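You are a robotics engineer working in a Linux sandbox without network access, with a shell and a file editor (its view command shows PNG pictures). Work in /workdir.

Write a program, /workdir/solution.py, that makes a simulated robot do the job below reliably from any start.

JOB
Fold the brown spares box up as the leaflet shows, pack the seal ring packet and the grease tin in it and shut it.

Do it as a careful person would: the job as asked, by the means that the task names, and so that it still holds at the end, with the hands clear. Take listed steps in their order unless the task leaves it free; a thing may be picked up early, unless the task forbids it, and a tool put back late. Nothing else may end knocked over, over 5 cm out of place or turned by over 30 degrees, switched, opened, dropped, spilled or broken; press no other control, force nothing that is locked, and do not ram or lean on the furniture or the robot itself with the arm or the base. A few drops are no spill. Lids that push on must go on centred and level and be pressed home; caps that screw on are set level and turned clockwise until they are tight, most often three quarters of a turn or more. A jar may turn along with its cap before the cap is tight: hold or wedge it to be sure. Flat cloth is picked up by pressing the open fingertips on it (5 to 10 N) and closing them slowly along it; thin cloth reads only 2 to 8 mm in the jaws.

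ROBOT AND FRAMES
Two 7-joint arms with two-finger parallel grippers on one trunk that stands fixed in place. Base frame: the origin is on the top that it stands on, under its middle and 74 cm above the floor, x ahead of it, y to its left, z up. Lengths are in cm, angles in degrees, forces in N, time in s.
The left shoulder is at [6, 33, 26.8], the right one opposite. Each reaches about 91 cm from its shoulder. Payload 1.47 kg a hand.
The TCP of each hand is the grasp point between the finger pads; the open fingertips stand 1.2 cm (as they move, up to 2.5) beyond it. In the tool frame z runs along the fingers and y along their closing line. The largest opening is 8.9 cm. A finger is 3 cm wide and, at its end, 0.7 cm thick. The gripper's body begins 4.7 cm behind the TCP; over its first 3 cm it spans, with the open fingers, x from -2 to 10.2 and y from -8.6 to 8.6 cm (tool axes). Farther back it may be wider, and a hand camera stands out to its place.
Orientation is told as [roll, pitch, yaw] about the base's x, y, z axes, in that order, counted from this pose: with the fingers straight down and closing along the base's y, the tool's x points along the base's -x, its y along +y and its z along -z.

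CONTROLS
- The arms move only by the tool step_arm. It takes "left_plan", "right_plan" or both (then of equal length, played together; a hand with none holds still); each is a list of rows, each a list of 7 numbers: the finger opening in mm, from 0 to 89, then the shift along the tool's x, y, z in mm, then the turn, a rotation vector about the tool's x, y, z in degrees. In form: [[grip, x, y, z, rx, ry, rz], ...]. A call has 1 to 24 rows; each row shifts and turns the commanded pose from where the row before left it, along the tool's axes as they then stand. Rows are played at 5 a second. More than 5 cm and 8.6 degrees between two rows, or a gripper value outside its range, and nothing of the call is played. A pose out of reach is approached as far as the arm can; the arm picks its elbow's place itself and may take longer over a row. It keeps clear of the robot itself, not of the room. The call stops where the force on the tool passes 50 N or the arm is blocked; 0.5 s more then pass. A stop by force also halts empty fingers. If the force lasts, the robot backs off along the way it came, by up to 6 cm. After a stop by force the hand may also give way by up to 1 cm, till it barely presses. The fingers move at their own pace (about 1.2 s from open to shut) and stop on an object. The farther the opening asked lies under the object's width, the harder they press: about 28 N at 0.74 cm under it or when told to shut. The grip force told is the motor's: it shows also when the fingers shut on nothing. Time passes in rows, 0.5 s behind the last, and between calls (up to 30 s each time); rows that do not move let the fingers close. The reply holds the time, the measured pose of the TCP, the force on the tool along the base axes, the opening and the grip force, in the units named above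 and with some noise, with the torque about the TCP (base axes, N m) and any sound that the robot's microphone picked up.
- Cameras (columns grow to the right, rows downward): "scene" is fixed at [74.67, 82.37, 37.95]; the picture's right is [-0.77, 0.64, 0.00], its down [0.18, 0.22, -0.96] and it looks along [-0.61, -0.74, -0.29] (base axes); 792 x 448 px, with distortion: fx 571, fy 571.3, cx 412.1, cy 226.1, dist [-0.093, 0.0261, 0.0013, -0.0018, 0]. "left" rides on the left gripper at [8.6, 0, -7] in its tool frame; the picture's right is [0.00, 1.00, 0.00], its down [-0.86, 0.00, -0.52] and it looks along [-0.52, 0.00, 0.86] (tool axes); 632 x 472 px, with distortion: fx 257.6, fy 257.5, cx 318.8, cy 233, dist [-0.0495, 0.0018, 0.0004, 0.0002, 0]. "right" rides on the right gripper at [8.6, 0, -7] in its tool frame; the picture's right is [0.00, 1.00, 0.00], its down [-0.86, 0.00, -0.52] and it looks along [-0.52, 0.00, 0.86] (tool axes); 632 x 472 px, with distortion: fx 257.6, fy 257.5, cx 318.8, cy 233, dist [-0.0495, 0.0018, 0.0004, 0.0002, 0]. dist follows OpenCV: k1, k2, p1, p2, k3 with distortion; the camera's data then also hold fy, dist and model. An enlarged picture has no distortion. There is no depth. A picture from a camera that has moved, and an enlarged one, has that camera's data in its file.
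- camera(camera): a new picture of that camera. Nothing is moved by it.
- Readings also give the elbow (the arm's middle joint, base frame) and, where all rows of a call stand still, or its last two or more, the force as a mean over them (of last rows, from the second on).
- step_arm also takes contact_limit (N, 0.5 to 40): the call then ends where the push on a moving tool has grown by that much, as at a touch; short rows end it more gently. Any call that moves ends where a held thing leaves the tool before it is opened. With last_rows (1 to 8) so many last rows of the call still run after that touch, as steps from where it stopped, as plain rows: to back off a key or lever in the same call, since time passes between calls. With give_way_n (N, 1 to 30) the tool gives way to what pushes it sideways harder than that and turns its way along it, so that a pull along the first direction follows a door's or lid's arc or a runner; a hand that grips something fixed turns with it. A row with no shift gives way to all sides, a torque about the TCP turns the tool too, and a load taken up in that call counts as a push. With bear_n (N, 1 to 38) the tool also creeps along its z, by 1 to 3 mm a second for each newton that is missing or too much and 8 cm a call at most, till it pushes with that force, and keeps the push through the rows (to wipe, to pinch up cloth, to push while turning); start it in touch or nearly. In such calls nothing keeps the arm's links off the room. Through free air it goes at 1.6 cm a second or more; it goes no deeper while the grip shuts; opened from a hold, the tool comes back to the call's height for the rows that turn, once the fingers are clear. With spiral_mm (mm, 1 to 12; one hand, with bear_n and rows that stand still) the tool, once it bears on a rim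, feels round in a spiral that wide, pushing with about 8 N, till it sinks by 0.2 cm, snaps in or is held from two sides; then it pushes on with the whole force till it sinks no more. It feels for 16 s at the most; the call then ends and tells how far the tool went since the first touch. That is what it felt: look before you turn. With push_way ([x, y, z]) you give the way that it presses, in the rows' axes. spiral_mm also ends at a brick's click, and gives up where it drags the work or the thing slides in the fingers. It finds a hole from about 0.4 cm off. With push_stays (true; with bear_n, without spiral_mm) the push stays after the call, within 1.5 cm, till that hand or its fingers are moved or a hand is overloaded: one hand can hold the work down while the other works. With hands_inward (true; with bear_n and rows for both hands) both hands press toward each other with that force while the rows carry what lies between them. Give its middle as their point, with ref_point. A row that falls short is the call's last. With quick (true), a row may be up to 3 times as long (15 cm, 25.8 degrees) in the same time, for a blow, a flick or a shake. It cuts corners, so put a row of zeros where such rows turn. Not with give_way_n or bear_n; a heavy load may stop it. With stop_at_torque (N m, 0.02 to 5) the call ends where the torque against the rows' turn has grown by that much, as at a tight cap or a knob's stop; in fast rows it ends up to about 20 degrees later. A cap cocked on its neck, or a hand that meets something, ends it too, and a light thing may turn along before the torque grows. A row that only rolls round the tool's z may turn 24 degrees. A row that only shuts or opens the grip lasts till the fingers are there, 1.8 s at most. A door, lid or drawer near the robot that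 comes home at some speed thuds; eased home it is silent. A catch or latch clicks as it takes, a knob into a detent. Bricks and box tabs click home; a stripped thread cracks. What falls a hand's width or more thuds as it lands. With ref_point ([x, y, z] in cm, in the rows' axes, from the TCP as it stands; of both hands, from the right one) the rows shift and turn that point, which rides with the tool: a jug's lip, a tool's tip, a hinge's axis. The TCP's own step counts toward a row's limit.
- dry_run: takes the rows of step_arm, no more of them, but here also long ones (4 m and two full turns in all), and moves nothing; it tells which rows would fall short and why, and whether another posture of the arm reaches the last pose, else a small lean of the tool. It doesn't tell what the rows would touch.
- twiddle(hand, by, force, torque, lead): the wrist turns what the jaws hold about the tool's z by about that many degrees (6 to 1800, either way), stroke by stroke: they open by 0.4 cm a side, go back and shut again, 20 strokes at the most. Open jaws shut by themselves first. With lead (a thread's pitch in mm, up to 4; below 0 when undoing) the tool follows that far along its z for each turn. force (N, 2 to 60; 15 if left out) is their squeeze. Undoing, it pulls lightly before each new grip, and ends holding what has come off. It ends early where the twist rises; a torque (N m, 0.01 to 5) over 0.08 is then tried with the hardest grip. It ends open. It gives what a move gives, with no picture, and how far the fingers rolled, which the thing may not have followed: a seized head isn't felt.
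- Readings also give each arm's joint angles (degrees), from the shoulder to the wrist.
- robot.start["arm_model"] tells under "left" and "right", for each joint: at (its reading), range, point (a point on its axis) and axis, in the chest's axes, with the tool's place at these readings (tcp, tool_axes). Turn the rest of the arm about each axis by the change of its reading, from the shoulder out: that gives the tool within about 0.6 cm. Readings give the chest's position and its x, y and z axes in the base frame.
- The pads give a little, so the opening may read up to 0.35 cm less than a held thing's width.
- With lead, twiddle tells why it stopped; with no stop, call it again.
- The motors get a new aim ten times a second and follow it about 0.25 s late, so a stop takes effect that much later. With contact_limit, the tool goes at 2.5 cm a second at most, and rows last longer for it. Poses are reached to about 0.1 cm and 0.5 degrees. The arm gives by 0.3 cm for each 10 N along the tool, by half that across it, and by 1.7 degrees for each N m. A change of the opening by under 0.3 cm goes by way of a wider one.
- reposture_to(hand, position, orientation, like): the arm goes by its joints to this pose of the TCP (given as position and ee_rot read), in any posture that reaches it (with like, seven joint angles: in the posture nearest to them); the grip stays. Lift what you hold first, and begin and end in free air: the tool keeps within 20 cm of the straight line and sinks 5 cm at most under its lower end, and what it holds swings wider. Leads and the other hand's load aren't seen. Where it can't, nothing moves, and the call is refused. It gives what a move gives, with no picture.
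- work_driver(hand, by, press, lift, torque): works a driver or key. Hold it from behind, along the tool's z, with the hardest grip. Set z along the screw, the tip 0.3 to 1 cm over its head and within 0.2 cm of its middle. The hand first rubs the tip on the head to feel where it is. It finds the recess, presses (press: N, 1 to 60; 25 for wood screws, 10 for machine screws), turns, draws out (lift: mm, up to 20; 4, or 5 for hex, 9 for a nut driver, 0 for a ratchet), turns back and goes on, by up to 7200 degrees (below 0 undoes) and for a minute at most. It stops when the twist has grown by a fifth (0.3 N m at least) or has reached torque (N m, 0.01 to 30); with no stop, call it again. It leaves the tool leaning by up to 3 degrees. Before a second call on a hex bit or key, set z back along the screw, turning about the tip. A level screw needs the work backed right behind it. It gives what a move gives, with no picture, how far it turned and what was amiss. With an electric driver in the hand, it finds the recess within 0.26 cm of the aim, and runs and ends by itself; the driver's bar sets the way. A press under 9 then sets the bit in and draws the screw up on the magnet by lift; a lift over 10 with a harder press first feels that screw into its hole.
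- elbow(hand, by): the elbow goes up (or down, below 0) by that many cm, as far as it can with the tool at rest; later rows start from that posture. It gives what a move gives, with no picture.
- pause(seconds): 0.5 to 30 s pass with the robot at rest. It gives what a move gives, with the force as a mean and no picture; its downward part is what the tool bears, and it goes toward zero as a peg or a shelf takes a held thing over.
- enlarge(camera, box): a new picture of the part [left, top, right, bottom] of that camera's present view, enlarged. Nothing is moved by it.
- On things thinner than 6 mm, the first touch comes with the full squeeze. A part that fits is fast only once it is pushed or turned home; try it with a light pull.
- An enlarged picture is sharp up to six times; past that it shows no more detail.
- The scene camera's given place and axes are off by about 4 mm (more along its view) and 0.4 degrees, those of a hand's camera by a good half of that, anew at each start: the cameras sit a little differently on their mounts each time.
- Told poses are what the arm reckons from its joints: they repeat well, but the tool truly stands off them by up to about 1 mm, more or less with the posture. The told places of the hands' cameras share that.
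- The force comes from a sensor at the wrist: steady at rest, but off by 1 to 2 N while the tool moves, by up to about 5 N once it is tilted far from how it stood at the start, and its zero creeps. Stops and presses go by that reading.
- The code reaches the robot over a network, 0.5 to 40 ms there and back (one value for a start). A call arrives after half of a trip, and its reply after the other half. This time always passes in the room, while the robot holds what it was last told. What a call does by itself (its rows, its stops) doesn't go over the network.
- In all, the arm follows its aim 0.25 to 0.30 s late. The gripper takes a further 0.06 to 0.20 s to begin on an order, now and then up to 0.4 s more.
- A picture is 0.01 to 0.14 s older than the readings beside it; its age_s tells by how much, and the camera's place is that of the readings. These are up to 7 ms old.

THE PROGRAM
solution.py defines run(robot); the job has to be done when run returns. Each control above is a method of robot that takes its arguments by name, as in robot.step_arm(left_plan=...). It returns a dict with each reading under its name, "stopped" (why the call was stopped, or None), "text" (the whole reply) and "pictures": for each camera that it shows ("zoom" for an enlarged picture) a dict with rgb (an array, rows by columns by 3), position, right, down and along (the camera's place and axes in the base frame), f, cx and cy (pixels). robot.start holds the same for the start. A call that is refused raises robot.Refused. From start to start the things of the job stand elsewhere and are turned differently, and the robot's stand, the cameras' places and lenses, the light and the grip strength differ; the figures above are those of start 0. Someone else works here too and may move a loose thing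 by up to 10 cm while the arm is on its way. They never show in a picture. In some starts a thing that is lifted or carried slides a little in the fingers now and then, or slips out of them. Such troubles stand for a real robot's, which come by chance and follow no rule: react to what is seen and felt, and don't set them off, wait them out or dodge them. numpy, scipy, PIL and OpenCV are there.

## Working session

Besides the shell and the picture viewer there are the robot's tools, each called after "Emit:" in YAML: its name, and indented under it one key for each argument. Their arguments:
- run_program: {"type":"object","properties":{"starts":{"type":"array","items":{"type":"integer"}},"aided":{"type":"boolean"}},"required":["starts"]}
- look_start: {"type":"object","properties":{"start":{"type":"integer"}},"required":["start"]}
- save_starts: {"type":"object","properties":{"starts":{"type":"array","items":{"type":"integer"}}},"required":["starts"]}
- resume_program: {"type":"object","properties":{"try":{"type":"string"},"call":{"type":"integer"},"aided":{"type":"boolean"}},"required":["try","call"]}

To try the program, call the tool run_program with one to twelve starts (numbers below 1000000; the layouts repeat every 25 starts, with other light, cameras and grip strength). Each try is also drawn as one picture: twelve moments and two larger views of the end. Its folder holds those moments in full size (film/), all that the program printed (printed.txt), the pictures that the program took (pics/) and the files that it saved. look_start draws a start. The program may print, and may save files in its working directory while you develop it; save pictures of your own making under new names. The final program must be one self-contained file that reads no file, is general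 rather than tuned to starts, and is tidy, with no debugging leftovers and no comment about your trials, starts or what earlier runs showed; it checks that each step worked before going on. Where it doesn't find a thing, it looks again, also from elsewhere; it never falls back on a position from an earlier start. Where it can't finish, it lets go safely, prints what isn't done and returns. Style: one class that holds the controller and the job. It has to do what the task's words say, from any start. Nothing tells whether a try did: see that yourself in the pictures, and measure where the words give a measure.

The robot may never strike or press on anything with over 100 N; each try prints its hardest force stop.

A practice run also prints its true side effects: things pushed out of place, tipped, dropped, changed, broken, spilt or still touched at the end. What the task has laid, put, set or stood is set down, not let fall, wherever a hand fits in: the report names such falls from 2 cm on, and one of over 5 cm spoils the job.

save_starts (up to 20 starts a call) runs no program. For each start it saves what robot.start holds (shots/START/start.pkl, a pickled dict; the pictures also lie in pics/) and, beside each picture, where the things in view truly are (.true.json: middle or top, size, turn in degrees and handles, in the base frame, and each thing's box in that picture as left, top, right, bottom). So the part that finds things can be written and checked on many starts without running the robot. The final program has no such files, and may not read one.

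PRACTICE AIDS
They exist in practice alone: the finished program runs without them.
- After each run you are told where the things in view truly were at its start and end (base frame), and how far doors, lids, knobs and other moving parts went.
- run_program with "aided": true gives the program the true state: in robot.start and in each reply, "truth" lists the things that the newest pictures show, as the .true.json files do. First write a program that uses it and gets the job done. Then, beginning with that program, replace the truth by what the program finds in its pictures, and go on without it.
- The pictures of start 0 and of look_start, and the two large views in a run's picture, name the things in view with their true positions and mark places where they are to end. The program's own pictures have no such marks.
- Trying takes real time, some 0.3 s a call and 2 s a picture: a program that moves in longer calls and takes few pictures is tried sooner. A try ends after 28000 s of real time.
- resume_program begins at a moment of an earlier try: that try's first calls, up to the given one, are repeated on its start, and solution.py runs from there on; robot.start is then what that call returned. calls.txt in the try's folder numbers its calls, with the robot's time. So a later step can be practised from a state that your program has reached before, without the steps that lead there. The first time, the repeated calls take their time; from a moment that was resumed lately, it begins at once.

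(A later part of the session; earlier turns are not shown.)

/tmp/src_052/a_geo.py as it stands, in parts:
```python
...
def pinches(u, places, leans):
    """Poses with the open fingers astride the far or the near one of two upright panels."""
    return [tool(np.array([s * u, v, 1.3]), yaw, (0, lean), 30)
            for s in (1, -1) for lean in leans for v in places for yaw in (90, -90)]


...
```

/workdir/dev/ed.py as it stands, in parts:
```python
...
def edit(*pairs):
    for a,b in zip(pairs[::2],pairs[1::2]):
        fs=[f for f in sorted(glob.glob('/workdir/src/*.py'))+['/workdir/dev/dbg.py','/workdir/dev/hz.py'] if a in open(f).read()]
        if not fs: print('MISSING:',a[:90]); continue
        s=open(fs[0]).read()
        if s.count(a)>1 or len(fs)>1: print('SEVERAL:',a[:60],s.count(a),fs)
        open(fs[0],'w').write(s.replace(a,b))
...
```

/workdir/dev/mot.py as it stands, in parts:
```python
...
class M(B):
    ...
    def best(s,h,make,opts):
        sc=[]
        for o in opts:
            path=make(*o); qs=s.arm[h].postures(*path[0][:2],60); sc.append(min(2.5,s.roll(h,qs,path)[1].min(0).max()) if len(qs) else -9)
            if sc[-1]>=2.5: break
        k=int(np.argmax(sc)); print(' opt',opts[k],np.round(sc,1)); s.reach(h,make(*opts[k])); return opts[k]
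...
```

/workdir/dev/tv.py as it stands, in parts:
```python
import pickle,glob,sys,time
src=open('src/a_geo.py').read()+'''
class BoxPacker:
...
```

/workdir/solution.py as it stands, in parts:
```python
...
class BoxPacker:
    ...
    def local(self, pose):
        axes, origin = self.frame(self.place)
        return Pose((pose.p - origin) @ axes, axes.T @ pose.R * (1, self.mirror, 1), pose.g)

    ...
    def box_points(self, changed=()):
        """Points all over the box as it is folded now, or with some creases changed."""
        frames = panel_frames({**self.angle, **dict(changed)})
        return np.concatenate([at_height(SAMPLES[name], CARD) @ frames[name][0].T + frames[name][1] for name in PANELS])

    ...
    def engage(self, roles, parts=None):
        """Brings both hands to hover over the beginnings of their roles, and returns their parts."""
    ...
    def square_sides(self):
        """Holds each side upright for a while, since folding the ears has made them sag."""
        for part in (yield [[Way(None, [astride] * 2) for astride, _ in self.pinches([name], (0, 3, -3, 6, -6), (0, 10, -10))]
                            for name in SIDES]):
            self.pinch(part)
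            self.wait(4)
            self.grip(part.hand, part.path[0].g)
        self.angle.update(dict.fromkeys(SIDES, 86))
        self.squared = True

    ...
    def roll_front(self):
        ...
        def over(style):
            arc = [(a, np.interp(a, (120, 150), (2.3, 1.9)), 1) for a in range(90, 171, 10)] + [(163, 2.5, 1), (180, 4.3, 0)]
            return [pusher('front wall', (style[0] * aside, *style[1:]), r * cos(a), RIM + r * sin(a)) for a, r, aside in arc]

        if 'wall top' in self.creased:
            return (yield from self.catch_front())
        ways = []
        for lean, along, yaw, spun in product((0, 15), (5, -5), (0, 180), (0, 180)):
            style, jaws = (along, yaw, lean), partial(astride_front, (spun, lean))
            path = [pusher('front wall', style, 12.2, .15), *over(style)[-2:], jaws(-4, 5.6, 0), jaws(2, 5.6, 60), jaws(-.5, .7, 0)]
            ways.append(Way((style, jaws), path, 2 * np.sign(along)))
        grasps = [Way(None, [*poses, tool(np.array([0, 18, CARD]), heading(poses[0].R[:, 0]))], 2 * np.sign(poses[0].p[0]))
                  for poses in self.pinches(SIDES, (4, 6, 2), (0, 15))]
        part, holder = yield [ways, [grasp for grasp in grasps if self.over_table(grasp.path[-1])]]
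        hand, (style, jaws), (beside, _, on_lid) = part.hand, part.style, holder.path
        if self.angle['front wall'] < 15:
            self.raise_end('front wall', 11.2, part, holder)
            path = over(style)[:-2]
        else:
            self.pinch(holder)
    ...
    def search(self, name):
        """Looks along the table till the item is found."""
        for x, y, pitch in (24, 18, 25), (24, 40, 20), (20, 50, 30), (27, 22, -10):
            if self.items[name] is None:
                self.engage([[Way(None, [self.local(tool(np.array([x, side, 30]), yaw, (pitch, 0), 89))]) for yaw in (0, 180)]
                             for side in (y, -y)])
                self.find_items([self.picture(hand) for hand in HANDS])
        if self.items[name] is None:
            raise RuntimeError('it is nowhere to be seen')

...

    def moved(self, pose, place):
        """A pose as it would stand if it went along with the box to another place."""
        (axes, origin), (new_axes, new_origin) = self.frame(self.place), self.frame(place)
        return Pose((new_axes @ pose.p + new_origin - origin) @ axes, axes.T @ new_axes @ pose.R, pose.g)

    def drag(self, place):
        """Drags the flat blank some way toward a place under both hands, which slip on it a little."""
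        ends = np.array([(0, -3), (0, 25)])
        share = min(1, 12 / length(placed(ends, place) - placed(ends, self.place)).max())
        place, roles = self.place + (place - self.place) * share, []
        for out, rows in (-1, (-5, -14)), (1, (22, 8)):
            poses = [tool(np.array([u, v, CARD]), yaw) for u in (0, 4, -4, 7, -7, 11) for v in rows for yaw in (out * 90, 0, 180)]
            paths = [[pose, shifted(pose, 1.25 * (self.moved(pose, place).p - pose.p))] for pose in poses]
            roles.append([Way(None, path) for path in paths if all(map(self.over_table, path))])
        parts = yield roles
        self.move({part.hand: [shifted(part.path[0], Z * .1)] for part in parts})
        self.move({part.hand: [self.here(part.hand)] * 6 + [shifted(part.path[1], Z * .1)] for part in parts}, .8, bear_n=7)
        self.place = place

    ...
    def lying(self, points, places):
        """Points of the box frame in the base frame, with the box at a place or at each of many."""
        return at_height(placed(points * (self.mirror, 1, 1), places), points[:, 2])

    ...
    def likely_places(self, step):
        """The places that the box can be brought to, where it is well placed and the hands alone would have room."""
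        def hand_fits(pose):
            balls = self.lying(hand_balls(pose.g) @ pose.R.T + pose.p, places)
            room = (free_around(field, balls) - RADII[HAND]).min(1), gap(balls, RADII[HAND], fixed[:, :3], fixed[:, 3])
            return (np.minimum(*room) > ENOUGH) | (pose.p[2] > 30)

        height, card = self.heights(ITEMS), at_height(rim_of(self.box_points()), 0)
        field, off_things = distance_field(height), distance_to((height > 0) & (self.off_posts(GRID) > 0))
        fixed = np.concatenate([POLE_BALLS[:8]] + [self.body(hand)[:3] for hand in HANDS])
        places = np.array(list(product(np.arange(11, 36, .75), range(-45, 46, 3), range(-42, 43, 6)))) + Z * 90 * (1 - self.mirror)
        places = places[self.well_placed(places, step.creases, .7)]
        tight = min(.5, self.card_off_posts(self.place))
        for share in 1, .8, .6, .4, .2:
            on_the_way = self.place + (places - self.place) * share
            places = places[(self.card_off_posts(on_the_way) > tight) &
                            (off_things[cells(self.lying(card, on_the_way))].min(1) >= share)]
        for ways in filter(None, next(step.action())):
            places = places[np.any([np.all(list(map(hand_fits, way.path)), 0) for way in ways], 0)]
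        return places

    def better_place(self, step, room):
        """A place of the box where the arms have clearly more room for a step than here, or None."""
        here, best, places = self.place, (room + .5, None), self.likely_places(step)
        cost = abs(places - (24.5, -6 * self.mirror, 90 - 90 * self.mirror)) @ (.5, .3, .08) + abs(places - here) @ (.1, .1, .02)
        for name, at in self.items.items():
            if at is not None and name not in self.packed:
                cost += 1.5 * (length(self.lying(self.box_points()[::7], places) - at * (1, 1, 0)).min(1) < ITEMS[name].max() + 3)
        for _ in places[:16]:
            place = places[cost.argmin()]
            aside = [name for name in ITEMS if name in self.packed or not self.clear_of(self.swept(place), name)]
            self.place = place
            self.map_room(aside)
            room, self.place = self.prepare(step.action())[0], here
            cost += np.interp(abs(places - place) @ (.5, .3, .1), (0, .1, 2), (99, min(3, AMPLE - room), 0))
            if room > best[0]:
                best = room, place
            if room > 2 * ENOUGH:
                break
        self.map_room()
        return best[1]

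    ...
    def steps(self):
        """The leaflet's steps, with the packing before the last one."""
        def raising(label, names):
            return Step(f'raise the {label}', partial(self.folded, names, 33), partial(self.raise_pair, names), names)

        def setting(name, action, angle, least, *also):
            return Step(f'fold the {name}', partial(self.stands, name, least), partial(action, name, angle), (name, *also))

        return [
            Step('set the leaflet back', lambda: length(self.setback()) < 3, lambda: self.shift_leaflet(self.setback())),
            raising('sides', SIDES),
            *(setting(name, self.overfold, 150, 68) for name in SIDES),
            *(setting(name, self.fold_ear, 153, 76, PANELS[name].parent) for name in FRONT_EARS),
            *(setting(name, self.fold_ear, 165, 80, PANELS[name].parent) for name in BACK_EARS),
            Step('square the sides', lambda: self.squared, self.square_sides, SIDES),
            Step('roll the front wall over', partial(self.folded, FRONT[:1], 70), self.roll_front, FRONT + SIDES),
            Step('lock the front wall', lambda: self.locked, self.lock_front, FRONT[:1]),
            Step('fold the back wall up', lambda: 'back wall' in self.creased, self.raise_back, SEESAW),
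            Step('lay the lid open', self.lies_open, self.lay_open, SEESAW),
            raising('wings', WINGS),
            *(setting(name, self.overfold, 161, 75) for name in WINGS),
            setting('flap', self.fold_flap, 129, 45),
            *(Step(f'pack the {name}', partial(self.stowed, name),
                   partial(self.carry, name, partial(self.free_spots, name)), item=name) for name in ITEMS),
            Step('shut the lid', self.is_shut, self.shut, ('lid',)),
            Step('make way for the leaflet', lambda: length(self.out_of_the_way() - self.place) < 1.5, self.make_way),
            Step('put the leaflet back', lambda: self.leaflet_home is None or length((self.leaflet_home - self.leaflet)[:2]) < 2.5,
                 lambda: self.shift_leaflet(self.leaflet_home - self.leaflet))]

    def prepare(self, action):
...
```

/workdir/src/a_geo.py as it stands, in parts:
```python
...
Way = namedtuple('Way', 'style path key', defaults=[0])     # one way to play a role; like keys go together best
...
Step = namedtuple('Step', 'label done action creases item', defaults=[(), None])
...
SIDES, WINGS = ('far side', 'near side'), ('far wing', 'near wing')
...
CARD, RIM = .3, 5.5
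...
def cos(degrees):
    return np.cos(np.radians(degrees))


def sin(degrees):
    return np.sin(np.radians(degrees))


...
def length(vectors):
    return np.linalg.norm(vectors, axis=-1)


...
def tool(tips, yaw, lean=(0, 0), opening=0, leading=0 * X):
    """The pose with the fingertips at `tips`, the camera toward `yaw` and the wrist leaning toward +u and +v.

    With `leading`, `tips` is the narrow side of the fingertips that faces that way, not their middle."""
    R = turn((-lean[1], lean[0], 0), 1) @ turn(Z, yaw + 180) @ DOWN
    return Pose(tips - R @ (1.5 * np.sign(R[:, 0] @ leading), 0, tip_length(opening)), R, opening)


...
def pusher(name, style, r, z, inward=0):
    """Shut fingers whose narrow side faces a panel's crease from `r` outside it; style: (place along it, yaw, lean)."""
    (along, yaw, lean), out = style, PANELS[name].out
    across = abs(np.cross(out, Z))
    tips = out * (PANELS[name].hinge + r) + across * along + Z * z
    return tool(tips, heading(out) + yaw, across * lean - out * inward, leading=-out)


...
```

```bash
cd /workdir && cat > /tmp/e1.py <<'E'
exec(open('dev/ed.py').read())
edit('''        for part in (yield [[Way(None, [astride] * 2) for astride, _ in self.pinches([name], (0, 3, -3, 6, -6), (0, 10, -10))]
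                            for name in SIDES]):
''','''        grasps = [self.pinches([name], (0, 3, -3, 6, -6), (0, 10, -10)) for name in SIDES]
        for part in (yield [[Way(None, [astride] * 2) for astride, _ in poses] for poses in grasps]):
''',
'''            return [pusher('front wall', (style[0] * aside, *style[1:]), r * cos(a), RIM + r * sin(a)) for a, r, aside in arc]
''','''            return [pusher('front wall', (style[0] * aside, *style[1:]), r * cos(a), RIM + r * sin(a))
                    for a, r, aside in arc]
''',
'''            path = [pusher('front wall', style, 12.2, .15), *over(style)[-2:], jaws(-4, 5.6, 0), jaws(2, 5.6, 60), jaws(-.5, .7, 0)]
''','''            path = [pusher('front wall', style, 12.2, .15), *over(style)[-2:],
                    jaws(-4, 5.6, 0), jaws(2, 5.6, 60), jaws(-.5, .7, 0)]
''',
'''                self.engage([[Way(None, [self.local(tool(np.array([x, side, 30]), yaw, (pitch, 0), 89))]) for yaw in (0, 180)]
                             for side in (y, -y)])
''','''                self.engage([[Way(None, [self.local(tool(np.array([x, side, 30]), yaw, (pitch, 0), 89))])
                              for yaw in (0, 180)] for side in (y, -y)])
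''',
'''            poses = [tool(np.array([u, v, CARD]), yaw) for u in (0, 4, -4, 7, -7, 11) for v in rows for yaw in (out * 90, 0, 180)]
''','''            poses = [tool(np.array([u, v, CARD]), yaw)
                     for u, v, yaw in product((0, 4, -4, 7, -7, 11), rows, (out * 90, 0, 180))]
''',
'''        places = np.array(list(product(np.arange(11, 36, .75), range(-45, 46, 3), range(-42, 43, 6)))) + Z * 90 * (1 - self.mirror)
''','''        places = np.array(list(product(np.arange(11, 36, .75), range(-45, 46, 3), self.home()[2] + np.arange(-42, 43, 6))))
''',
'''        cost = abs(places - (24.5, -6 * self.mirror, 90 - 90 * self.mirror)) @ (.5, .3, .08) + abs(places - here) @ (.1, .1, .02)
''','''        cost = abs(places - self.home()) @ (.5, .3, .08) + abs(places - here) @ (.1, .1, .02)
        card = self.lying(self.box_points()[::7], places)
''',
'''length(self.lying(self.box_points()[::7], places) - at * (1, 1, 0))''','''length(card - at * (1, 1, 0))''',
'''    def moved(self''','''    def home(self):
        """The place of the box that suits both arms best."""
        return np.array([24.5, -6 * self.mirror, 90 - 90 * self.mirror])

    def moved(self''',
'''            Step('put the leaflet back', lambda: self.leaflet_home is None or length((self.leaflet_home - self.leaflet)[:2]) < 2.5,
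''','''            Step('put the leaflet back',
                 lambda: self.leaflet_home is None or length((self.leaflet_home - self.leaflet)[:2]) < 2.5,
''')
s=open('src/a_geo.py').read(); open('src/a_geo.py','w').write(s.rstrip('\n')+'\n')
E
python3 /tmp/e1.py; bash dev/mk final; grep -n -B3 "^def distance_field\|^class Box" solution.py; grep -n -B2 "# ----" solution.py | head -40; awk 'length>125' solution.py
```

```text
305-                    best, values = tried, values + step * sign
306-    return values
307-
308:def distance_field(height):
--
402-    return np.array(chosen, int)
403-
404-
405:class BoxPacker:
429-        self.tried = []                                     # where the hands have begun the present step so far
430-
431:    # ---- Frames and readings ----
--
468-        self.aim = {hand: self.measured(hand)._replace(g=self.aim[hand].g) for hand in HANDS}
469-
470:    # ---- Moving ----
--
571-                return
572-
573:    # ---- Planning ----
--
752-                for yaw in (180, 0, 90, -90) for y in (32, -32)]
753-
754:    # ---- Moving the leaflet ----
--
800-        self.place = place
801-
802:    # ---- Seeing ----
--
987-        return not step.done() and self.items[step.item] is not None and length((self.items[step.item] - before)[:2]) < .7
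988-
989:    # ---- Folding ----
--
1290-        self.angle.update({'back wall': 89, 'lid': 91, 'flap': 89})
1291-
1292:    # ---- Packing ----
--
1406-            raise RuntimeError('it is nowhere to be seen')
1407-
1408:    # ---- Moving the box ----
--
1531-        self.work(steps + [Step('move the box', lambda: (abs(self.place - place) < (.9, 1.2, 3)).all(), action)], 10)
1532-
1533:    # ---- The job ----
```

```bash
cd /workdir && echo >> src/a_geo.py && bash dev/mk final && cp -r src /tmp/src087 && cp solution.py /tmp/final087.py
```

```text
(no output)
```

Emit:
run_program:
  starts: [129,131,134,135,139,141,142,148]

```text
start 129: the program ran to its end; ended at 1146 s after 675 calls; force stops 0; side effects: none; picture: runs/087_start129/film.png
truly, at the start (base frame, cm): brown spares box middle [19.2, 9.2, 0.2], turned -2.0 degrees; seal ring packet middle [29.8, -21.8, 0.9], turned -98.0 degrees; brown spares box right back ear middle [31.3, 21.1, 0.2], turned to 0.0 degrees (shut 90.0, open 0.0); brown spares box right side middle [31.0, 8.8, 0.2], turned to 0.0 degrees (shut 90.0, open 0.0); brown spares box right front ear middle [30.6, -3.4, 0.2], turned to -0.0 degrees (shut 90.0, open 0.0); brown spares box right lid wing middle [30.7, 33.3, 0.2], turned to 0.0 degrees (shut 90.0, open 0.0); brown spares box back wall middle [19.5, 21.5, 0.2], turned to -0.0 degrees (shut 90.0, open 0.0); brown spares box inner wall middle [18.6, -9.1, 0.2], turned to -0.0 degrees (shut 90.0, open 0.0); brown spares box wall top middle [18.7, -6.1, 0.2], turned to -0.0 degrees (shut 90.0, open 0.0); brown spares box lid middle [19.9, 33.3, 0.2], turned to 0.0 degrees (shut 90.0, open 0.0); brown spares box front wall middle [18.8, -3.1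, 0.2], turned to -0.0 degrees (shut 90.0, open 0.0)
truly, at the end (base frame, cm): brown spares box inside top [24.7, -6.0, 0.3], turned -18.0 degrees; brown spares box wall top middle [21.7, -15.0, 5.5], turned to 80.8 degrees (shut 90.0, open 0.0); brown spares box lid middle [24.8, -5.5, 5.2], turned to 93.8 degrees (shut 90.0, open 0.0); brown spares box left lid wing middle [16.6, -3.0, 3.1], turned to 93.7 degrees (shut 90.0, open 0.0); brown spares box left side middle [15.9, -3.2, 2.8], turned to 89.7 degrees (shut 90.0, open 0.0); brown spares box inner wall middle [21.8, -14.6, 3.0], turned to 98.3 degrees (shut 90.0, open 0.0); brown spares box front wall middle [21.6, -15.3, 2.8], turned to 89.5 degrees (shut 90.0, open 0.0); brown spares box lid flap middle [21.9, -14.2, 2.7], turned to 86.0 degrees (shut 90.0, open 0.0); brown spares box back wall middle [27.7, 3.1, 2.8], turned to 87.9 degrees (shut 90.0, open 0.0); brown spares box right front ear middle [27.6, -17.0, 2.8], turned to 89.6 degrees (shut 90.0, open 0.0); brown spares box right lid wing middle [33.0, -8.5, 3.1], turned to 89.6 degrees (shut 90.0, open 0.0); brown spares box right side middle [33.3, -9.0, 2.8], turned to 90.0 degrees (shut 90.0, open 0.0)
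truly, parts that move: brown spares box right back ear turns from 90 (shut) to 0 (open) degrees: 0 at the start, -24.9 to 157.5 on the way, 90.1 at the end; brown spares box right side turns from 90 (shut) to 0 (open) degrees: 0 at the start, 0 to 145.3 on the way, 90 at the end; brown spares box right front ear turns from 90 (shut) to 0 (open) degrees: -0 at the start, -24.9 to 151.4 on the way, 89.6 at the end; brown spares box right lid wing turns from 90 (shut) to 0 (open) degrees: 0 at the start, 0 to 159.9 on the way, 89.6 at the end; brown spares box back wall turns from 90 (shut) to 0 (open) degrees: -0 at the start, -2.4 to 90.6 on the way, 87.9 at the end; brown spares box inner wall turns from 90 (shut) to 0 (open) degrees: -0 at the start, -0 to 108.3 on the way, 98.3 at the end; brown spares box wall top turns from 90 (shut) to 0 (open) degrees: -0 at the start, -0 to 97.1 on the way, 80.8 at the end; brown spares box lid turns from 90 (shut) to 0 (open) degrees: 0 at the start, -2.7 to 93.8 on the way, 93.8 at the end
The box is folded, packed and shut.

start 131: the program ran to its end; ended at 1769 s after 1011 calls; force stops 0; side effects: none; picture: runs/087_start131/film.png
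truly, at the start (base frame, cm): brown spares box middle [23.1, 5.9, 0.2], turned 38.0 degrees; seal ring packet middle [24.6, -33.9, 0.9], turned -33.0 degrees; brown spares box inside top [23.0, 6.1, 0.3], turned 38.0 degrees; grease tin middle [16.7, -20.0, 0.9], turned -178.0 degrees; brown spares box right front ear middle [39.9, 3.5, 0.2], turned to -0.0 degrees (shut 90.0, open 0.0); brown spares box inner wall middle [34.3, -8.5, 0.2], turned to -0.0 degrees (shut 90.0, open 0.0); brown spares box wall top middle [32.5, -6.2, 0.2], turned to -0.0 degrees (shut 90.0, open 0.0); brown spares box front wall middle [30.6, -3.8, 0.2], turned to -0.0 degrees (shut 90.0, open 0.0); brown spares box right side middle [32.5, 13.2, 0.2], turned to 0.0 degrees (shut 90.0, open 0.0); brown spares box left front ear middle [21.3, -11.0, 0.2], turned to -0.0 degrees (shut 90.0, open 0.0); brown spares box right back ear middle [25.0, 22.8, 0.2], turned to 0.0 degrees (shut 90.0, open 0.0); brown spares box left side middle [13.8, -1.3, 0.2], turned to 0.0 degrees (shut 90.0, open 0.0)
truly, at the end (base frame, cm): brown spares box middle [24.6, -7.8, 0.2], turned -14.0 degrees; seal ring packet middle [21.1, -8.4, 1.2], turned -13.0 degrees; brown spares box inside top [24.7, -7.7, 0.3], turned -14.0 degrees; grease tin middle [27.8, -3.5, 1.2], turned 159.0 degrees; brown spares box wall top middle [22.4, -16.9, 5.5], turned to 84.3 degrees (shut 90.0, open 0.0); brown spares box right front ear middle [28.5, -18.4, 2.8], turned to 89.6 degrees (shut 90.0, open 0.0); brown spares box inner wall middle [22.5, -16.5, 2.9], turned to 94.9 degrees (shut 90.0, open 0.0); brown spares box front wall middle [22.3, -17.2, 2.8], turned to 89.5 degrees (shut 90.0, open 0.0);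 brown spares box right lid wing middle [38.9, 13.7, 3.2], turned to 90.0 degrees (shut 90.0, open 0.0); brown spares box right side middle [33.5, -10.0, 2.8], turned to 89.4 degrees (shut 90.0, open 0.0); brown spares box left lid wing middle [22.2, 17.8, 3.2], turned to 94.0 degrees (shut 90.0, open 0.0); brown spares box lid flap middle [32.7, 24.9, 3.7], turned to 74.4 degrees (shut 90.0, open 0.0); brown spares box lid middle [30.4, 15.6, 1.1], turned to -1.3 degrees (shut 90.0, open 0.0); brown spares box right back ear middle [32.9, -0.3, 2.8], turned to 90.8 degrees (shut 90.0, open 0.0); brown spares box left back ear middle [20.7, 2.5, 2.9], turned to 94.8 degrees (shut 90.0, open 0.0); brown spares box left side middle [15.7, -5.6, 2.8], turned to 88.9 degrees (shut 90.0, open 0.0)
truly, parts that move: brown spares box right front ear turns from 90 (shut) to 0 (open) degrees: -0 at the start, -28 to 149.4 on the way, 89.6 at the end; brown spares box inner wall turns from 90 (shut) to 0 (open) degrees: -0 at the start, -0 to 106.5 on the way, 94.9 at the end; brown spares box wall top turns from 90 (shut) to 0 (open) degrees: -0 at the start, -0 to 97.2 on the way, 84.3 at the end; brown spares box front wall turns from 90 (shut) to 0 (open) degrees: -0 at the start, -0 to 90.6 on the way, 89.5 at the end; brown spares box right side turns from 90 (shut) to 0 (open) degrees: 0 at the start, 0 to 146.9 on the way, 89.4 at the end; brown spares box left front ear turns from 90 (shut) to 0 (open) degrees: -0 at the start, -28 to 166.1 on the way, 89.6 at the end; brown spares box right back ear turns from 90 (shut) to 0 (open) degrees: 0 at the start, -27.9 to 161.6 on the way, 90.8 at the end; brown spares box left side turns from 90 (shut) to 0 (open) degrees: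 0 at the start, 0 to 146.9 on the way, 88.9 at the end
Trying to shut the lid: the lid does not come up.
Trying to shut the lid: the lid does not come up.
Trying to shut the lid: the lid does not come up.
Trying to shut the lid: the lid does not come up.
Stopped: could not shut the lid. Not done: shut the lid

start 134: the program ran to its end; ended at 2174 s after 1281 calls; force stops 2, the hardest at 50 N; side effects: none; picture: runs/087_start134/film.png
truly, at the start (base frame, cm): brown spares box middle [21.0, -11.8, 0.2], turned -174.0 degrees; seal ring packet middle [3.9, 12.1, 0.9], turned 53.0 degrees; brown spares box inside top [21.0, -11.9, 0.3], turned -174.0 degrees; grease tin middle [15.0, 18.3, 0.9], turned -152.0 degrees; leaflet middle [47.5, -8.3, 13.3], turned -89.0 degrees; brown spares box left side middle [32.8, -10.6, 0.2], turned to 0.0 degrees (shut 90.0, open 0.0); brown spares box left back ear middle [34.0, -22.8, 0.2], turned to 0.0 degrees (shut 90.0, open 0.0); marker pen middle [45.0, 34.0, 0.9], turned -70.0 degrees; brown spares box left front ear middle [31.5, 1.6, 0.2], turned to -0.0 degrees (shut 90.0, open 0.0); brown spares box left lid wing middle [34.3, -35.0, 0.2], turned to 0.0 degrees (shut 90.0, open 0.0); brown spares box back wall middle [22.3, -24.0, 0.2], turned to -0.0 degrees (shut 90.0, open 0.0); brown spares box inner wall middle [19.2, 6.4, 0.2], turned to -0.0 degrees (shut 90.0, open 0.0); brown spares box lid middle [23.5, -35.8, 0.2], turned to 0.0 degrees (shut 90.0, open 0.0); brown spares box wall top middle [19.5, 3.5, 0.2], turned to -0.0 degrees (shut 90.0, open 0.0); brown spares box front wall middle [19.8, 0.5, 0.2], turned to -0.0 degrees (shut 90.0, open 0.0); brown spares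 box right back ear middle [10.5, -25.2, 0.2], turned to 0.0 degrees (shut 90.0, open 0.0)
truly, at the end (base frame, cm): brown spares box middle [22.5, 8.7, 0.2], turned -174.0 degrees; seal ring packet middle [25.4, 6.8, 1.2], turned 6.0 degrees; brown spares box inside top [22.5, 8.6, 0.3], turned -174.0 degrees; grease tin middle [23.9, 13.2, 1.2], turned 165.0 degrees; leaflet middle [47.5, -8.3, 13.3], turned -89.0 degrees; brown spares box wall top middle [21.6, 18.0, 5.5], turned to 82.5 degrees (shut 90.0, open 0.0); brown spares box left front ear middle [27.8, 18.6, 2.8], turned to 89.6 degrees (shut 90.0, open 0.0); brown spares box left lid wing middle [33.5, -14.6, 3.3], turned to 89.9 degrees (shut 90.0, open 0.0); brown spares box left side middle [31.6, 9.6, 2.8], turned to 89.4 degrees (shut 90.0, open 0.0); brown spares box inner wall middle [21.6, 17.7, 2.9], turned to 96.7 degrees (shut 90.0, open 0.0); brown spares box front wall middle [21.5, 18.4, 2.8], turned to 89.5 degrees (shut 90.0, open 0.0); brown spares box left back ear middle [29.6, 0.2, 2.8], turned to 91.8 degrees (shut 90.0, open 0.0); brown spares box right front ear middle [15.3, 17.4, 2.8], turned to 89.6 degrees (shut 90.0, open 0.0); brown spares box lid flap middle [25.8, -24.8, 3.9], turned to 73.2 degrees (shut 90.0, open 0.0); brown spares box lid middle [24.8, -15.2, 1.2], turned to -1.3 degrees (shut 90.0, open 0.0); brown spares box right side middle [13.3, 7.8, 2.8], turned to 89.3 degrees (shut 90.0, open 0.0)
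truly, parts that move: brown spares box left side turns from 90 (shut) to 0 (open) degrees: 0 at the start, 0 to 146.9 on the way, 89.4 at the end; brown spares box left back ear turns from 90 (shut) to 0 (open) degrees: 0 at the start, -27.9 to 163.6 on the way, 91.8 at the end; brown spares box left front ear turns from 90 (shut) to 0 (open) degrees: -0 at the start, -28 to 151.2 on the way, 89.6 at the end; brown spares box left lid wing turns from 90 (shut) to 0 (open) degrees: 0 at the start, 0 to 161.4 on the way, 89.9 at the end; brown spares box back wall turns from 90 (shut) to 0 (open) degrees: -0 at the start, -1.6 to 90.7 on the way, 4.8 at the end; brown spares box inner wall turns from 90 (shut) to 0 (open) degrees: -0 at the start, -0 to 108.5 on the way, 96.7 at the end; brown spares box lid turns from 90 (shut) to 0 (open) degrees: 0 at the start, -2.7 to 4.2 on the way, -1.3 at the end; brown spares box wall top turns from 90 (shut) to 0 (open) degrees: -0 at the start, -0 to 96.4 on the way, 82.5 at the end
Trying to move the box: stopped in row 22 (left hand): the force on the tool passed its limit at 50 N (the readings are from after the stop); the commanded pose is now the measured one.
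Trying to move the box: stopped in row 8 (left hand): the force on the tool passed its limit at 50 N (the readings are from after the stop); the commanded pose is now the measured one.
Trying to shut the lid: the lid does not come up.
Trying to shut the lid: the lid does not come up.
Trying to shut the lid: the lid does not come up.
Trying to shut the lid: the lid does not come up.
Trying to shut the lid: the lid does not come up.
Trying to shut the lid: the lid does not come up.
Stopped: could not shut the lid. Not done: shut the lid

start 135: the program ran to its end; ended at 1069 s after 632 calls; force stops 0; side effects: none; picture: runs/087_start135/film.png
truly, at the start (base frame, cm): brown spares box middle [23.7, 7.5, 0.2], turned 1.0 degrees; seal ring packet middle [24.5, -26.1, 0.9], turned 120.0 degrees; brown spares box inside top [23.7, 7.7, 0.3], turned 1.0 degrees; grease tin middle [11.6, -23.1, 0.9], turned -118.0 degrees; brown spares box right side middle [35.6, 7.7, 0.2], turned to 0.0 degrees (shut 90.0, open 0.0); brown spares box right front ear middle [35.7, -4.6, 0.2], turned to -0.0 degrees (shut 90.0, open 0.0); brown spares box right back ear middle [35.4, 19.9, 0.2], turned to 0.0 degrees (shut 90.0, open 0.0); brown spares box front wall middle [23.9, -4.8, 0.2], turned to -0.0 degrees (shut 90.0, open 0.0); brown spares box wall top middle [23.9, -7.8, 0.2], turned to -0.0 degrees (shut 90.0, open 0.0); brown spares box inner wall middle [24.0, -10.7, 0.2], turned to -0.0 degrees (shut 90.0, open 0.0); brown spares box back wall middle [23.6, 19.8, 0.2], turned to -0.0 degrees (shut 90.0, open 0.0); brown spares box right lid wing middle [34.2, 32.1, 0.2], turned to 0.0 degrees (shut 90.0, open 0.0); brown spares box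 left side middle [11.9, 7.4, 0.2], turned to 0.0 degrees (shut 90.0, open 0.0); brown spares box left front ear middle [12.1, -4.9, 0.2], turned to -0.0 degrees (shut 90.0, open 0.0); brown spares box lid middle [23.5, 31.6, 0.2], turned to 0.0 degrees (shut 90.0, open 0.0); brown spares box left back ear middle [11.8, 19.6, 0.2], turned to 0.0 degrees (shut 90.0, open 0.0)
truly, at the end (base frame, cm): brown spares box inside top [25.3, -6.0, 0.3], turned -12.0 degrees; brown spares box wall top middle [23.4, -15.3, 5.5], turned to 82.1 degrees (shut 90.0, open 0.0); brown spares box lid middle [25.4, -5.5, 5.1], turned to 93.9 degrees (shut 90.0, open 0.0); brown spares box inner wall middle [23.5, -14.9, 2.9], turned to 97.0 degrees (shut 90.0, open 0.0); brown spares box front wall middle [23.3, -15.6, 2.8], turned to 89.5 degrees (shut 90.0, open 0.0); brown spares box lid flap middle [23.5, -14.5, 2.6], turned to 86.0 degrees (shut 90.0, open 0.0); brown spares box left side middle [16.3, -4.3, 2.8], turned to 89.7 degrees (shut 90.0, open 0.0); brown spares box right front ear middle [29.5, -16.6, 2.8], turned to 89.6 degrees (shut 90.0, open 0.0); brown spares box back wall middle [27.3, 3.4, 2.8], turned to 88.0 degrees (shut 90.0, open 0.0); brown spares box right lid wing middle [33.9, -7.5, 3.0], turned to 90.1 degrees (shut 90.0, open 0.0); brown spares box right side middle [34.3, -8.0, 2.8], turned to 89.9 degrees (shut 90.0, open 0.0)
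truly, parts that move: brown spares box right side turns from 90 (shut) to 0 (open) degrees: 0 at the start, 0 to 144.9 on the way, 89.9 at the end; brown spares box right front ear turns from 90 (shut) to 0 (open) degrees: -0 at the start, -23.9 to 147.1 on the way, 89.6 at the end; brown spares box right back ear turns from 90 (shut) to 0 (open) degrees: 0 at the start, -23.8 to 164 on the way, 92 at the end; brown spares box front wall turns from 90 (shut) to 0 (open) degrees: -0 at the start, -0 to 90.6 on the way, 89.5 at the end; brown spares box wall top turns from 90 (shut) to 0 (open) degrees: -0 at the start, -0 to 97.3 on the way, 82.1 at the end; brown spares box inner wall turns from 90 (shut) to 0 (open) degrees: -0 at the start, -0 to 108.5 on the way, 97 at the end; brown spares box back wall turns from 90 (shut) to 0 (open) degrees: -0 at the start, -0.3 to 90.6 on the way, 88 at the end; brown spares box right lid wing turns from 90 (shut) to 0 (open) degrees: 0 at the start, 0 to 160.3 on the way, 90.1 at the end
The box is folded, packed and shut.

start 139: the program ran to its end; ended at 1616 s after 916 calls; force stops 0; side effects: none; picture: runs/087_start139/film.png
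truly, at the start (base frame, cm): brown spares box middle [19.7, 12.4, 0.2], turned -8.0 degrees; seal ring packet middle [22.8, -27.3, 0.9], turned -96.0 degrees; brown spares box inside top [19.7, 12.5, 0.3], turned -8.0 degrees; grease tin middle [15.0, -13.9, 0.9], turned -146.0 degrees; brown spares box right side middle [31.4, 10.7, 0.2], turned to -0.0 degrees (shut 90.0, open 0.0); brown spares box right front ear middle [29.6, -1.4, 0.2], turned to -0.0 degrees (shut 90.0, open 0.0); brown spares box right back ear middle [33.1, 22.8, 0.2], turned to 0.0 degrees (shut 90.0, open 0.0); brown spares box front wall middle [17.9, 0.2, 0.2], turned to -0.0 degrees (shut 90.0, open 0.0); brown spares box wall top middle [17.5, -2.8, 0.2], turned to -0.0 degrees (shut 90.0, open 0.0); brown spares box back wall middle [21.4, 24.6, 0.2], turned to -0.0 degrees (shut 90.0, open 0.0); brown spares box inner wall middle [17.0, -5.7, 0.2], turned to -0.0 degrees (shut 90.0, open 0.0); brown spares box right lid wing middle [33.9, 35.0, 0.2], turned to 0.0 degrees (shut 90.0, open 0.0); brown spares box left side middle [8.0, 14.1, 0.2], turned to 0.0 degrees (shut 90.0, open 0.0); brown spares box lid middle [23.1, 36.3, 0.2], turned to 0.0 degrees (shut 90.0, open 0.0); brown spares box left front ear middle [6.2, 2.0, 0.2], turned to -0.0 degrees (shut 90.0, open 0.0)
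truly, at the end (base frame, cm): brown spares box middle [23.4, -6.9, 0.2], turned -12.0 degrees; seal ring packet middle [19.7, -7.6, 1.2], turned 169.0 degrees; brown spares box inside top [23.5, -6.7, 0.3], turned -12.0 degrees; grease tin middle [28.6, -5.6, 1.2], turned -68.0 degrees; brown spares box right lid wing middle [37.0, 15.1, 3.1], turned to 94.9 degrees (shut 90.0, open 0.0); brown spares box right side middle [32.4, -8.8, 2.8], turned to 89.6 degrees (shut 90.0, open 0.0); brown spares box left lid wing middle [20.1, 18.8, 3.1], turned to 89.8 degrees (shut 90.0, open 0.0); brown spares box right front ear middle [27.5, -17.3, 2.8], turned to 89.6 degrees (shut 90.0, open 0.0); brown spares box wall top middle [21.4, -16.0, 5.5], turned to 81.1 degrees (shut 90.0, open 0.0); brown spares box lid flap middle [30.6, 26.1, 3.7], turned to 74.1 degrees (shut 90.0, open 0.0); brown spares box lid middle [28.6, 16.7, 1.0], turned to -0.6 degrees (shut 90.0, open 0.0); brown spares box right back ear middle [31.5, 0.7, 2.8], turned to 93.7 degrees (shut 90.0, open 0.0); brown spares box left back ear middle [19.3, 3.4, 2.9], turned to 94.0 degrees (shut 90.0, open 0.0); brown spares box inner wall middle [21.5, -15.6, 2.9], turned to 98.1 degrees (shut 90.0, open 0.0); brown spares box front wall middle [21.4, -16.3, 2.8], turned to 89.5 degrees (shut 90.0, open 0.0); brown spares box back wall middle [26.1, 5.2, 0.3], turned to 3.7 degrees (shut 90.0, open 0.0)
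truly, parts that move: brown spares box right side turns from 90 (shut) to 0 (open) degrees: -0 at the start, -0 to 143.4 on the way, 89.6 at the end; brown spares box right front ear turns from 90 (shut) to 0 (open) degrees: -0 at the start, -19.9 to 146.3 on the way, 89.6 at the end; brown spares box right back ear turns from 90 (shut) to 0 (open) degrees: 0 at the start, -19.8 to 167.1 on the way, 93.7 at the end; brown spares box front wall turns from 90 (shut) to 0 (open) degrees: -0 at the start, -0 to 90.5 on the way, 89.5 at the end; brown spares box wall top turns from 90 (shut) to 0 (open) degrees: -0 at the start, -0.1 to 94.3 on the way, 81.1 at the end; brown spares box back wall turns from 90 (shut) to 0 (open) degrees: -0 at the start, -0.2 to 90.6 on the way, 3.7 at the end; brown spares box inner wall turns from 90 (shut) to 0 (open) degrees: -0 at the start, -0 to 109.4 on the way, 98.1 at the end; brown spares box right lid wing turns from 90 (shut) to 0 (open) degrees: 0 at the start, 0 to 161.4 on the way, 94.9 at the end
Trying to shut the lid: the lid does not come up.
Trying to shut the lid: the lid does not come up.
Stopped: could not shut the lid. Not done: shut the lid

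start 141: the program ran to its end; ended at 1836 s after 1092 calls; force stops 0; side effects: none; picture: runs/087_start141/film.png
truly, at the start (base frame, cm): brown spares box middle [20.1, -8.2, 0.2], turned 175.0 degrees; seal ring packet middle [7.4, 17.1, 0.9], turned 114.0 degrees; brown spares box inside top [20.1, -8.3, 0.3], turned 175.0 degrees; grease tin middle [33.3, 19.6, 0.9], turned 16.0 degrees; leaflet middle [50.0, -9.5, 13.3], turned -89.0 degrees; brown spares box left side middle [31.9, -9.2, 0.2], turned to 0.0 degrees (shut 90.0, open 0.0); brown spares box left front ear middle [32.9, 3.0, 0.2], turned to -0.0 degrees (shut 90.0, open 0.0); marker pen middle [45.0, 34.0, 0.9], turned -70.0 degrees; brown spares box left back ear middle [30.8, -21.4, 0.2], turned to 0.0 degrees (shut 90.0, open 0.0); brown spares box front wall middle [21.1, 4.1, 0.2], turned to -0.0 degrees (shut 90.0, open 0.0); brown spares box wall top middle [21.4, 7.1, 0.2], turned to -0.0 degrees (shut 90.0, open 0.0); brown spares box inner wall middle [21.6, 10.0, 0.2], turned to -0.0 degrees (shut 90.0, open 0.0); brown spares box back wall middle [19.0, -20.4, 0.2], turned to -0.0 degrees (shut 90.0, open 0.0); brown spares box left lid wing middle [28.8, -33.5, 0.2], turned to 0.0 degrees (shut 90.0, open 0.0); brown spares box right side middle [8.3, -7.2, 0.2], turned to 0.0 degrees (shut 90.0, open 0.0); brown spares box lid middle [18.0, -32.2, 0.2], turned to 0.0 degrees (shut 90.0, open 0.0)
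truly, at the end (base frame, cm): brown spares box middle [28.0, 8.3, 0.2], turned -180.0 degrees; seal ring packet middle [25.1, 5.7, 1.2], turned -179.0 degrees; brown spares box inside top [28.0, 8.1, 0.3], turned -180.0 degrees; grease tin middle [30.2, 12.7, 1.2], turned -42.0 degrees; brown spares box wall top middle [28.0, 17.6, 5.5], turned to 83.0 degrees (shut 90.0, open 0.0); brown spares box left lid wing middle [36.8, -16.0, 3.2], turned to 89.7 degrees (shut 90.0, open 0.0); brown spares box right side middle [18.9, 8.2, 2.8], turned to 89.5 degrees (shut 90.0, open 0.0); brown spares box lid flap middle [28.1, -25.5, 3.8], turned to 73.6 degrees (shut 90.0, open 0.0); brown spares box inner wall middle [28.0, 17.2, 2.9], turned to 96.2 degrees (shut 90.0, open 0.0); brown spares box right lid wing middle [19.6, -16.1, 3.2], turned to 94.7 degrees (shut 90.0, open 0.0); brown spares box front wall middle [28.0, 17.9, 2.8], turned to 89.5 degrees (shut 90.0, open 0.0); brown spares box lid middle [28.1, -15.8, 1.1], turned to -1.1 degrees (shut 90.0, open 0.0); leaflet middle [50.0, -9.5, 13.3], turned -89.0 degrees; brown spares box left back ear middle [34.3, -0.9, 2.8], turned to 92.8 degrees (shut 90.0, open 0.0); brown spares box left front ear middle [34.3, 17.6, 2.8], turned to 89.6 degrees (shut 90.0, open 0.0); brown spares box right back ear middle [21.8, -1.0, 2.8], turned to 92.5 degrees (shut 90.0, open 0.0)
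truly, parts that move: brown spares box left side turns from 90 (shut) to 0 (open) degrees: 0 at the start, 0 to 145.1 on the way, 89.2 at the end; brown spares box left front ear turns from 90 (shut) to 0 (open) degrees: -0 at the start, -24.3 to 153.7 on the way, 89.6 at the end; brown spares box left back ear turns from 90 (shut) to 0 (open) degrees: 0 at the start, -24.3 to 165.1 on the way, 92.8 at the end; brown spares box front wall turns from 90 (shut) to 0 (open) degrees: -0 at the start, -0 to 90.6 on the way, 89.5 at the end; brown spares box wall top turns from 90 (shut) to 0 (open) degrees: -0 at the start, -0 to 97.2 on the way, 83 at the end; brown spares box inner wall turns from 90 (shut) to 0 (open) degrees: -0 at the start, -0 to 108.9 on the way, 96.2 at the end; brown spares box back wall turns from 90 (shut) to 0 (open) degrees: -0 at the start, -2.1 to 90.6 on the way, 4.6 at the end; brown spares box left lid wing turns from 90 (shut) to 0 (open) degrees: 0 at the start, 0 to 161.9 on the way, 89.7 at the end
Trying to shut the lid: the lid does not come up.
Trying to shut the lid: the lid does not come up.
Trying to shut the lid: the lid does not come up.
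Trying to shut the lid: the lid does not come up.
Trying to shut the lid: the lid does not come up.
Stopped: could not shut the lid. Not done: shut the lid

start 142: the program ran to its end; ended at 1328 s after 769 calls; force stops 0; side effects: none; picture: runs/087_start142/film.png
truly, at the start (base frame, cm): brown spares box middle [17.0, -9.6, 0.2], turned 180.0 degrees; seal ring packet middle [-0.3, 16.5, 0.9], turned -168.0 degrees; brown spares box inside top [17.0, -9.8, 0.3], turned 180.0 degrees; grease tin middle [17.2, 25.3, 0.9], turned -58.0 degrees; leaflet middle [44.1, -23.6, 13.3], turned -94.0 degrees; marker pen middle [45.0, 34.0, 0.9], turned -70.0 degrees; brown spares box left side middle [28.8, -9.7, 0.2], turned to 0.0 degrees (shut 90.0, open 0.0); brown spares box left back ear middle [28.8, -21.9, 0.2], turned to 0.0 degrees (shut 90.0, open 0.0); brown spares box left front ear middle [28.9, 2.6, 0.2], turned to -0.0 degrees (shut 90.0, open 0.0); brown spares box left lid wing middle [27.7, -34.1, 0.2], turned to 0.0 degrees (shut 90.0, open 0.0); brown spares box back wall middle [17.0, -21.9, 0.2], turned to -0.0 degrees (shut 90.0, open 0.0); brown spares box front wall middle [17.1, 2.7, 0.2], turned to -0.0 degrees (shut 90.0, open 0.0); brown spares box wall top middle [17.1, 5.7, 0.2], turned to -0.0 degrees (shut 90.0, open 0.0); brown spares box inner wall middle [17.1, 8.6, 0.2], turned to -0.0 degrees (shut 90.0, open 0.0); brown spares box lid middle [16.9, -33.7, 0.2], turned to 0.0 degrees (shut 90.0, open 0.0)
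truly, at the end (base frame, cm): brown spares box inside top [24.7, 6.1, 0.3], turned -179.0 degrees; brown spares box wall top middle [24.6, 15.6, 5.5], turned to 81.0 degrees (shut 90.0, open 0.0); brown spares box lid middle [24.7, 5.5, 5.1], turned to 94.2 degrees (shut 90.0, open 0.0); brown spares box inner wall middle [24.6, 15.2, 2.9], turned to 98.1 degrees (shut 90.0, open 0.0); brown spares box front wall middle [24.6, 15.9, 2.8], turned to 89.5 degrees (shut 90.0, open 0.0); brown spares box lid flap middle [24.6, 14.7, 2.6], turned to 85.6 degrees (shut 90.0, open 0.0); brown spares box right lid wing middle [16.3, 5.7, 3.0], turned to 96.3 degrees (shut 90.0, open 0.0); brown spares box right side middle [15.6, 6.1, 2.8], turned to 89.7 degrees (shut 90.0, open 0.0); brown spares box back wall middle [24.9, -3.5, 2.8], turned to 87.9 degrees (shut 90.0, open 0.0); brown spares box left lid wing middle [33.5, 5.9, 3.0], turned to 89.5 degrees (shut 90.0, open 0.0); brown spares box left side middle [33.9, 6.3, 2.8], turned to 89.6 degrees (shut 90.0, open 0.0); leaflet middle [44.1, -23.6, 13.3], turned -94.0 degrees; marker pen middle [45.0, 34.0, 0.9], turned -70.0 degrees
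truly, parts that move: brown spares box left side turns from 90 (shut) to 0 (open) degrees: 0 at the start, 0 to 144 on the way, 89.6 at the end; brown spares box left back ear turns from 90 (shut) to 0 (open) degrees: 0 at the start, -21.3 to 161.1 on the way, 90.5 at the end; brown spares box left front ear turns from 90 (shut) to 0 (open) degrees: -0 at the start, -21.4 to 153.1 on the way, 89.6 at the end; brown spares box left lid wing turns from 90 (shut) to 0 (open) degrees: 0 at the start, 0 to 160.3 on the way, 89.5 at the end; brown spares box back wall turns from 90 (shut) to 0 (open) degrees: -0 at the start, -2 to 90.5 on the way, 87.9 at the end; brown spares box front wall turns from 90 (shut) to 0 (open) degrees: -0 at the start, -0.2 to 90.6 on the way, 89.5 at the end; brown spares box wall top turns from 90 (shut) to 0 (open) degrees: -0 at the start, -0.2 to 97.2 on the way, 81 at the end; brown spares box inner wall turns from 90 (shut) to 0 (open) degrees: -0 at the start, -0 to 108.8 on the way, 98.1 at the end
The box is folded, packed and shut.

start 148: the program ran to its end; ended at 1133 s after 661 calls; force stops 0; side effects: none; picture: runs/087_start148/film.png
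truly, at the start (base frame, cm): brown spares box middle [24.1, 10.0, 0.2], turned 1.0 degrees; seal ring packet middle [11.0, -23.3, 0.9], turned -178.0 degrees; brown spares box inside top [24.1, 10.2, 0.3], turned 1.0 degrees; grease tin middle [8.5, -10.2, 0.9], turned 38.0 degrees; brown spares box right side middle [35.9, 10.3, 0.2], turned to 0.0 degrees (shut 90.0, open 0.0); brown spares box right back ear middle [35.6, 22.5, 0.2], turned to 0.0 degrees (shut 90.0, open 0.0); brown spares box right front ear middle [36.1, -2.0, 0.2], turned to -0.0 degrees (shut 90.0, open 0.0); brown spares box back wall middle [23.8, 22.4, 0.2], turned to -0.0 degrees (shut 90.0, open 0.0); brown spares box right lid wing middle [34.4, 34.7, 0.2], turned to 0.0 degrees (shut 90.0, open 0.0); brown spares box front wall middle [24.3, -2.3, 0.2], turned to -0.0 degrees (shut 90.0, open 0.0); brown spares box wall top middle [24.4, -5.3, 0.2], turned to -0.0 degrees (shut 90.0, open 0.0); brown spares box inner wall middle [24.5, -8.2, 0.2], turned to -0.0 degrees (shut 90.0, open 0.0); brown spares box lid middle [23.6, 34.2, 0.2], turned to 0.0 degrees (shut 90.0, open 0.0); brown spares box left side middle [12.3, 9.8, 0.2], turned to 0.0 degrees (shut 90.0, open 0.0); brown spares box left back ear middle [12.0, 22.0, 0.2], turned to 0.0 degrees (shut 90.0, open 0.0); brown spares box left front ear middle [12.5, -2.5, 0.2], turned to -0.0 degrees (shut 90.0, open 0.0)
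truly, at the end (base frame, cm): brown spares box inside top [24.7, -6.0, 0.3], turned -18.0 degrees; brown spares box wall top middle [21.7, -15.0, 5.5], turned to 81.0 degrees (shut 90.0, open 0.0); brown spares box lid middle [24.8, -5.5, 5.3], turned to 93.0 degrees (shut 90.0, open 0.0); brown spares box right front ear middle [27.6, -17.0, 2.8], turned to 89.6 degrees (shut 90.0, open 0.0); brown spares box lid flap middle [21.9, -14.3, 2.9], turned to 86.8 degrees (shut 90.0, open 0.0); brown spares box inner wall middle [21.8, -14.7, 2.9], turned to 98.2 degrees (shut 90.0, open 0.0); brown spares box front wall middle [21.6, -15.4, 2.8], turned to 89.5 degrees (shut 90.0, open 0.0); brown spares box right lid wing middle [33.0, -8.6, 3.2], turned to 90.0 degrees (shut 90.0, open 0.0); brown spares box right side middle [33.3, -9.0, 2.8], turned to 89.6 degrees (shut 90.0, open 0.0); brown spares box back wall middle [27.7, 3.1, 2.8], turned to 87.9 degrees (shut 90.0, open 0.0); brown spares box left lid wing middle [16.6, -3.1, 3.2], turned to 94.1 degrees (shut 90.0, open 0.0); brown spares box left side middle [15.9, -3.3, 2.8], turned to 89.6 degrees (shut 90.0, open 0.0)
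truly, parts that move: brown spares box right side turns from 90 (shut) to 0 (open) degrees: 0 at the start, 0 to 143 on the way, 89.6 at the end; brown spares box right back ear turns from 90 (shut) to 0 (open) degrees: 0 at the start, -18.5 to 164.5 on the way, 91.8 at the end; brown spares box right front ear turns from 90 (shut) to 0 (open) degrees: -0 at the start, -18.5 to 148.3 on the way, 89.6 at the end; brown spares box back wall turns from 90 (shut) to 0 (open) degrees: -0 at the start, -2.4 to 90.6 on the way, 87.9 at the end; brown spares box right lid wing turns from 90 (shut) to 0 (open) degrees: 0 at the start, 0 to 160.7 on the way, 90 at the end; brown spares box front wall turns from 90 (shut) to 0 (open) degrees: -0 at the start, -0 to 90.5 on the way, 89.5 at the end; brown spares box wall top turns from 90 (shut) to 0 (open) degrees: -0 at the start, -0 to 97.1 on the way, 81 at the end; brown spares box inner wall turns from 90 (shut) to 0 (open) degrees: -0 at the start, -0 to 109.2 on the way, 98.2 at the end
The box is folded, packed and shut.
```

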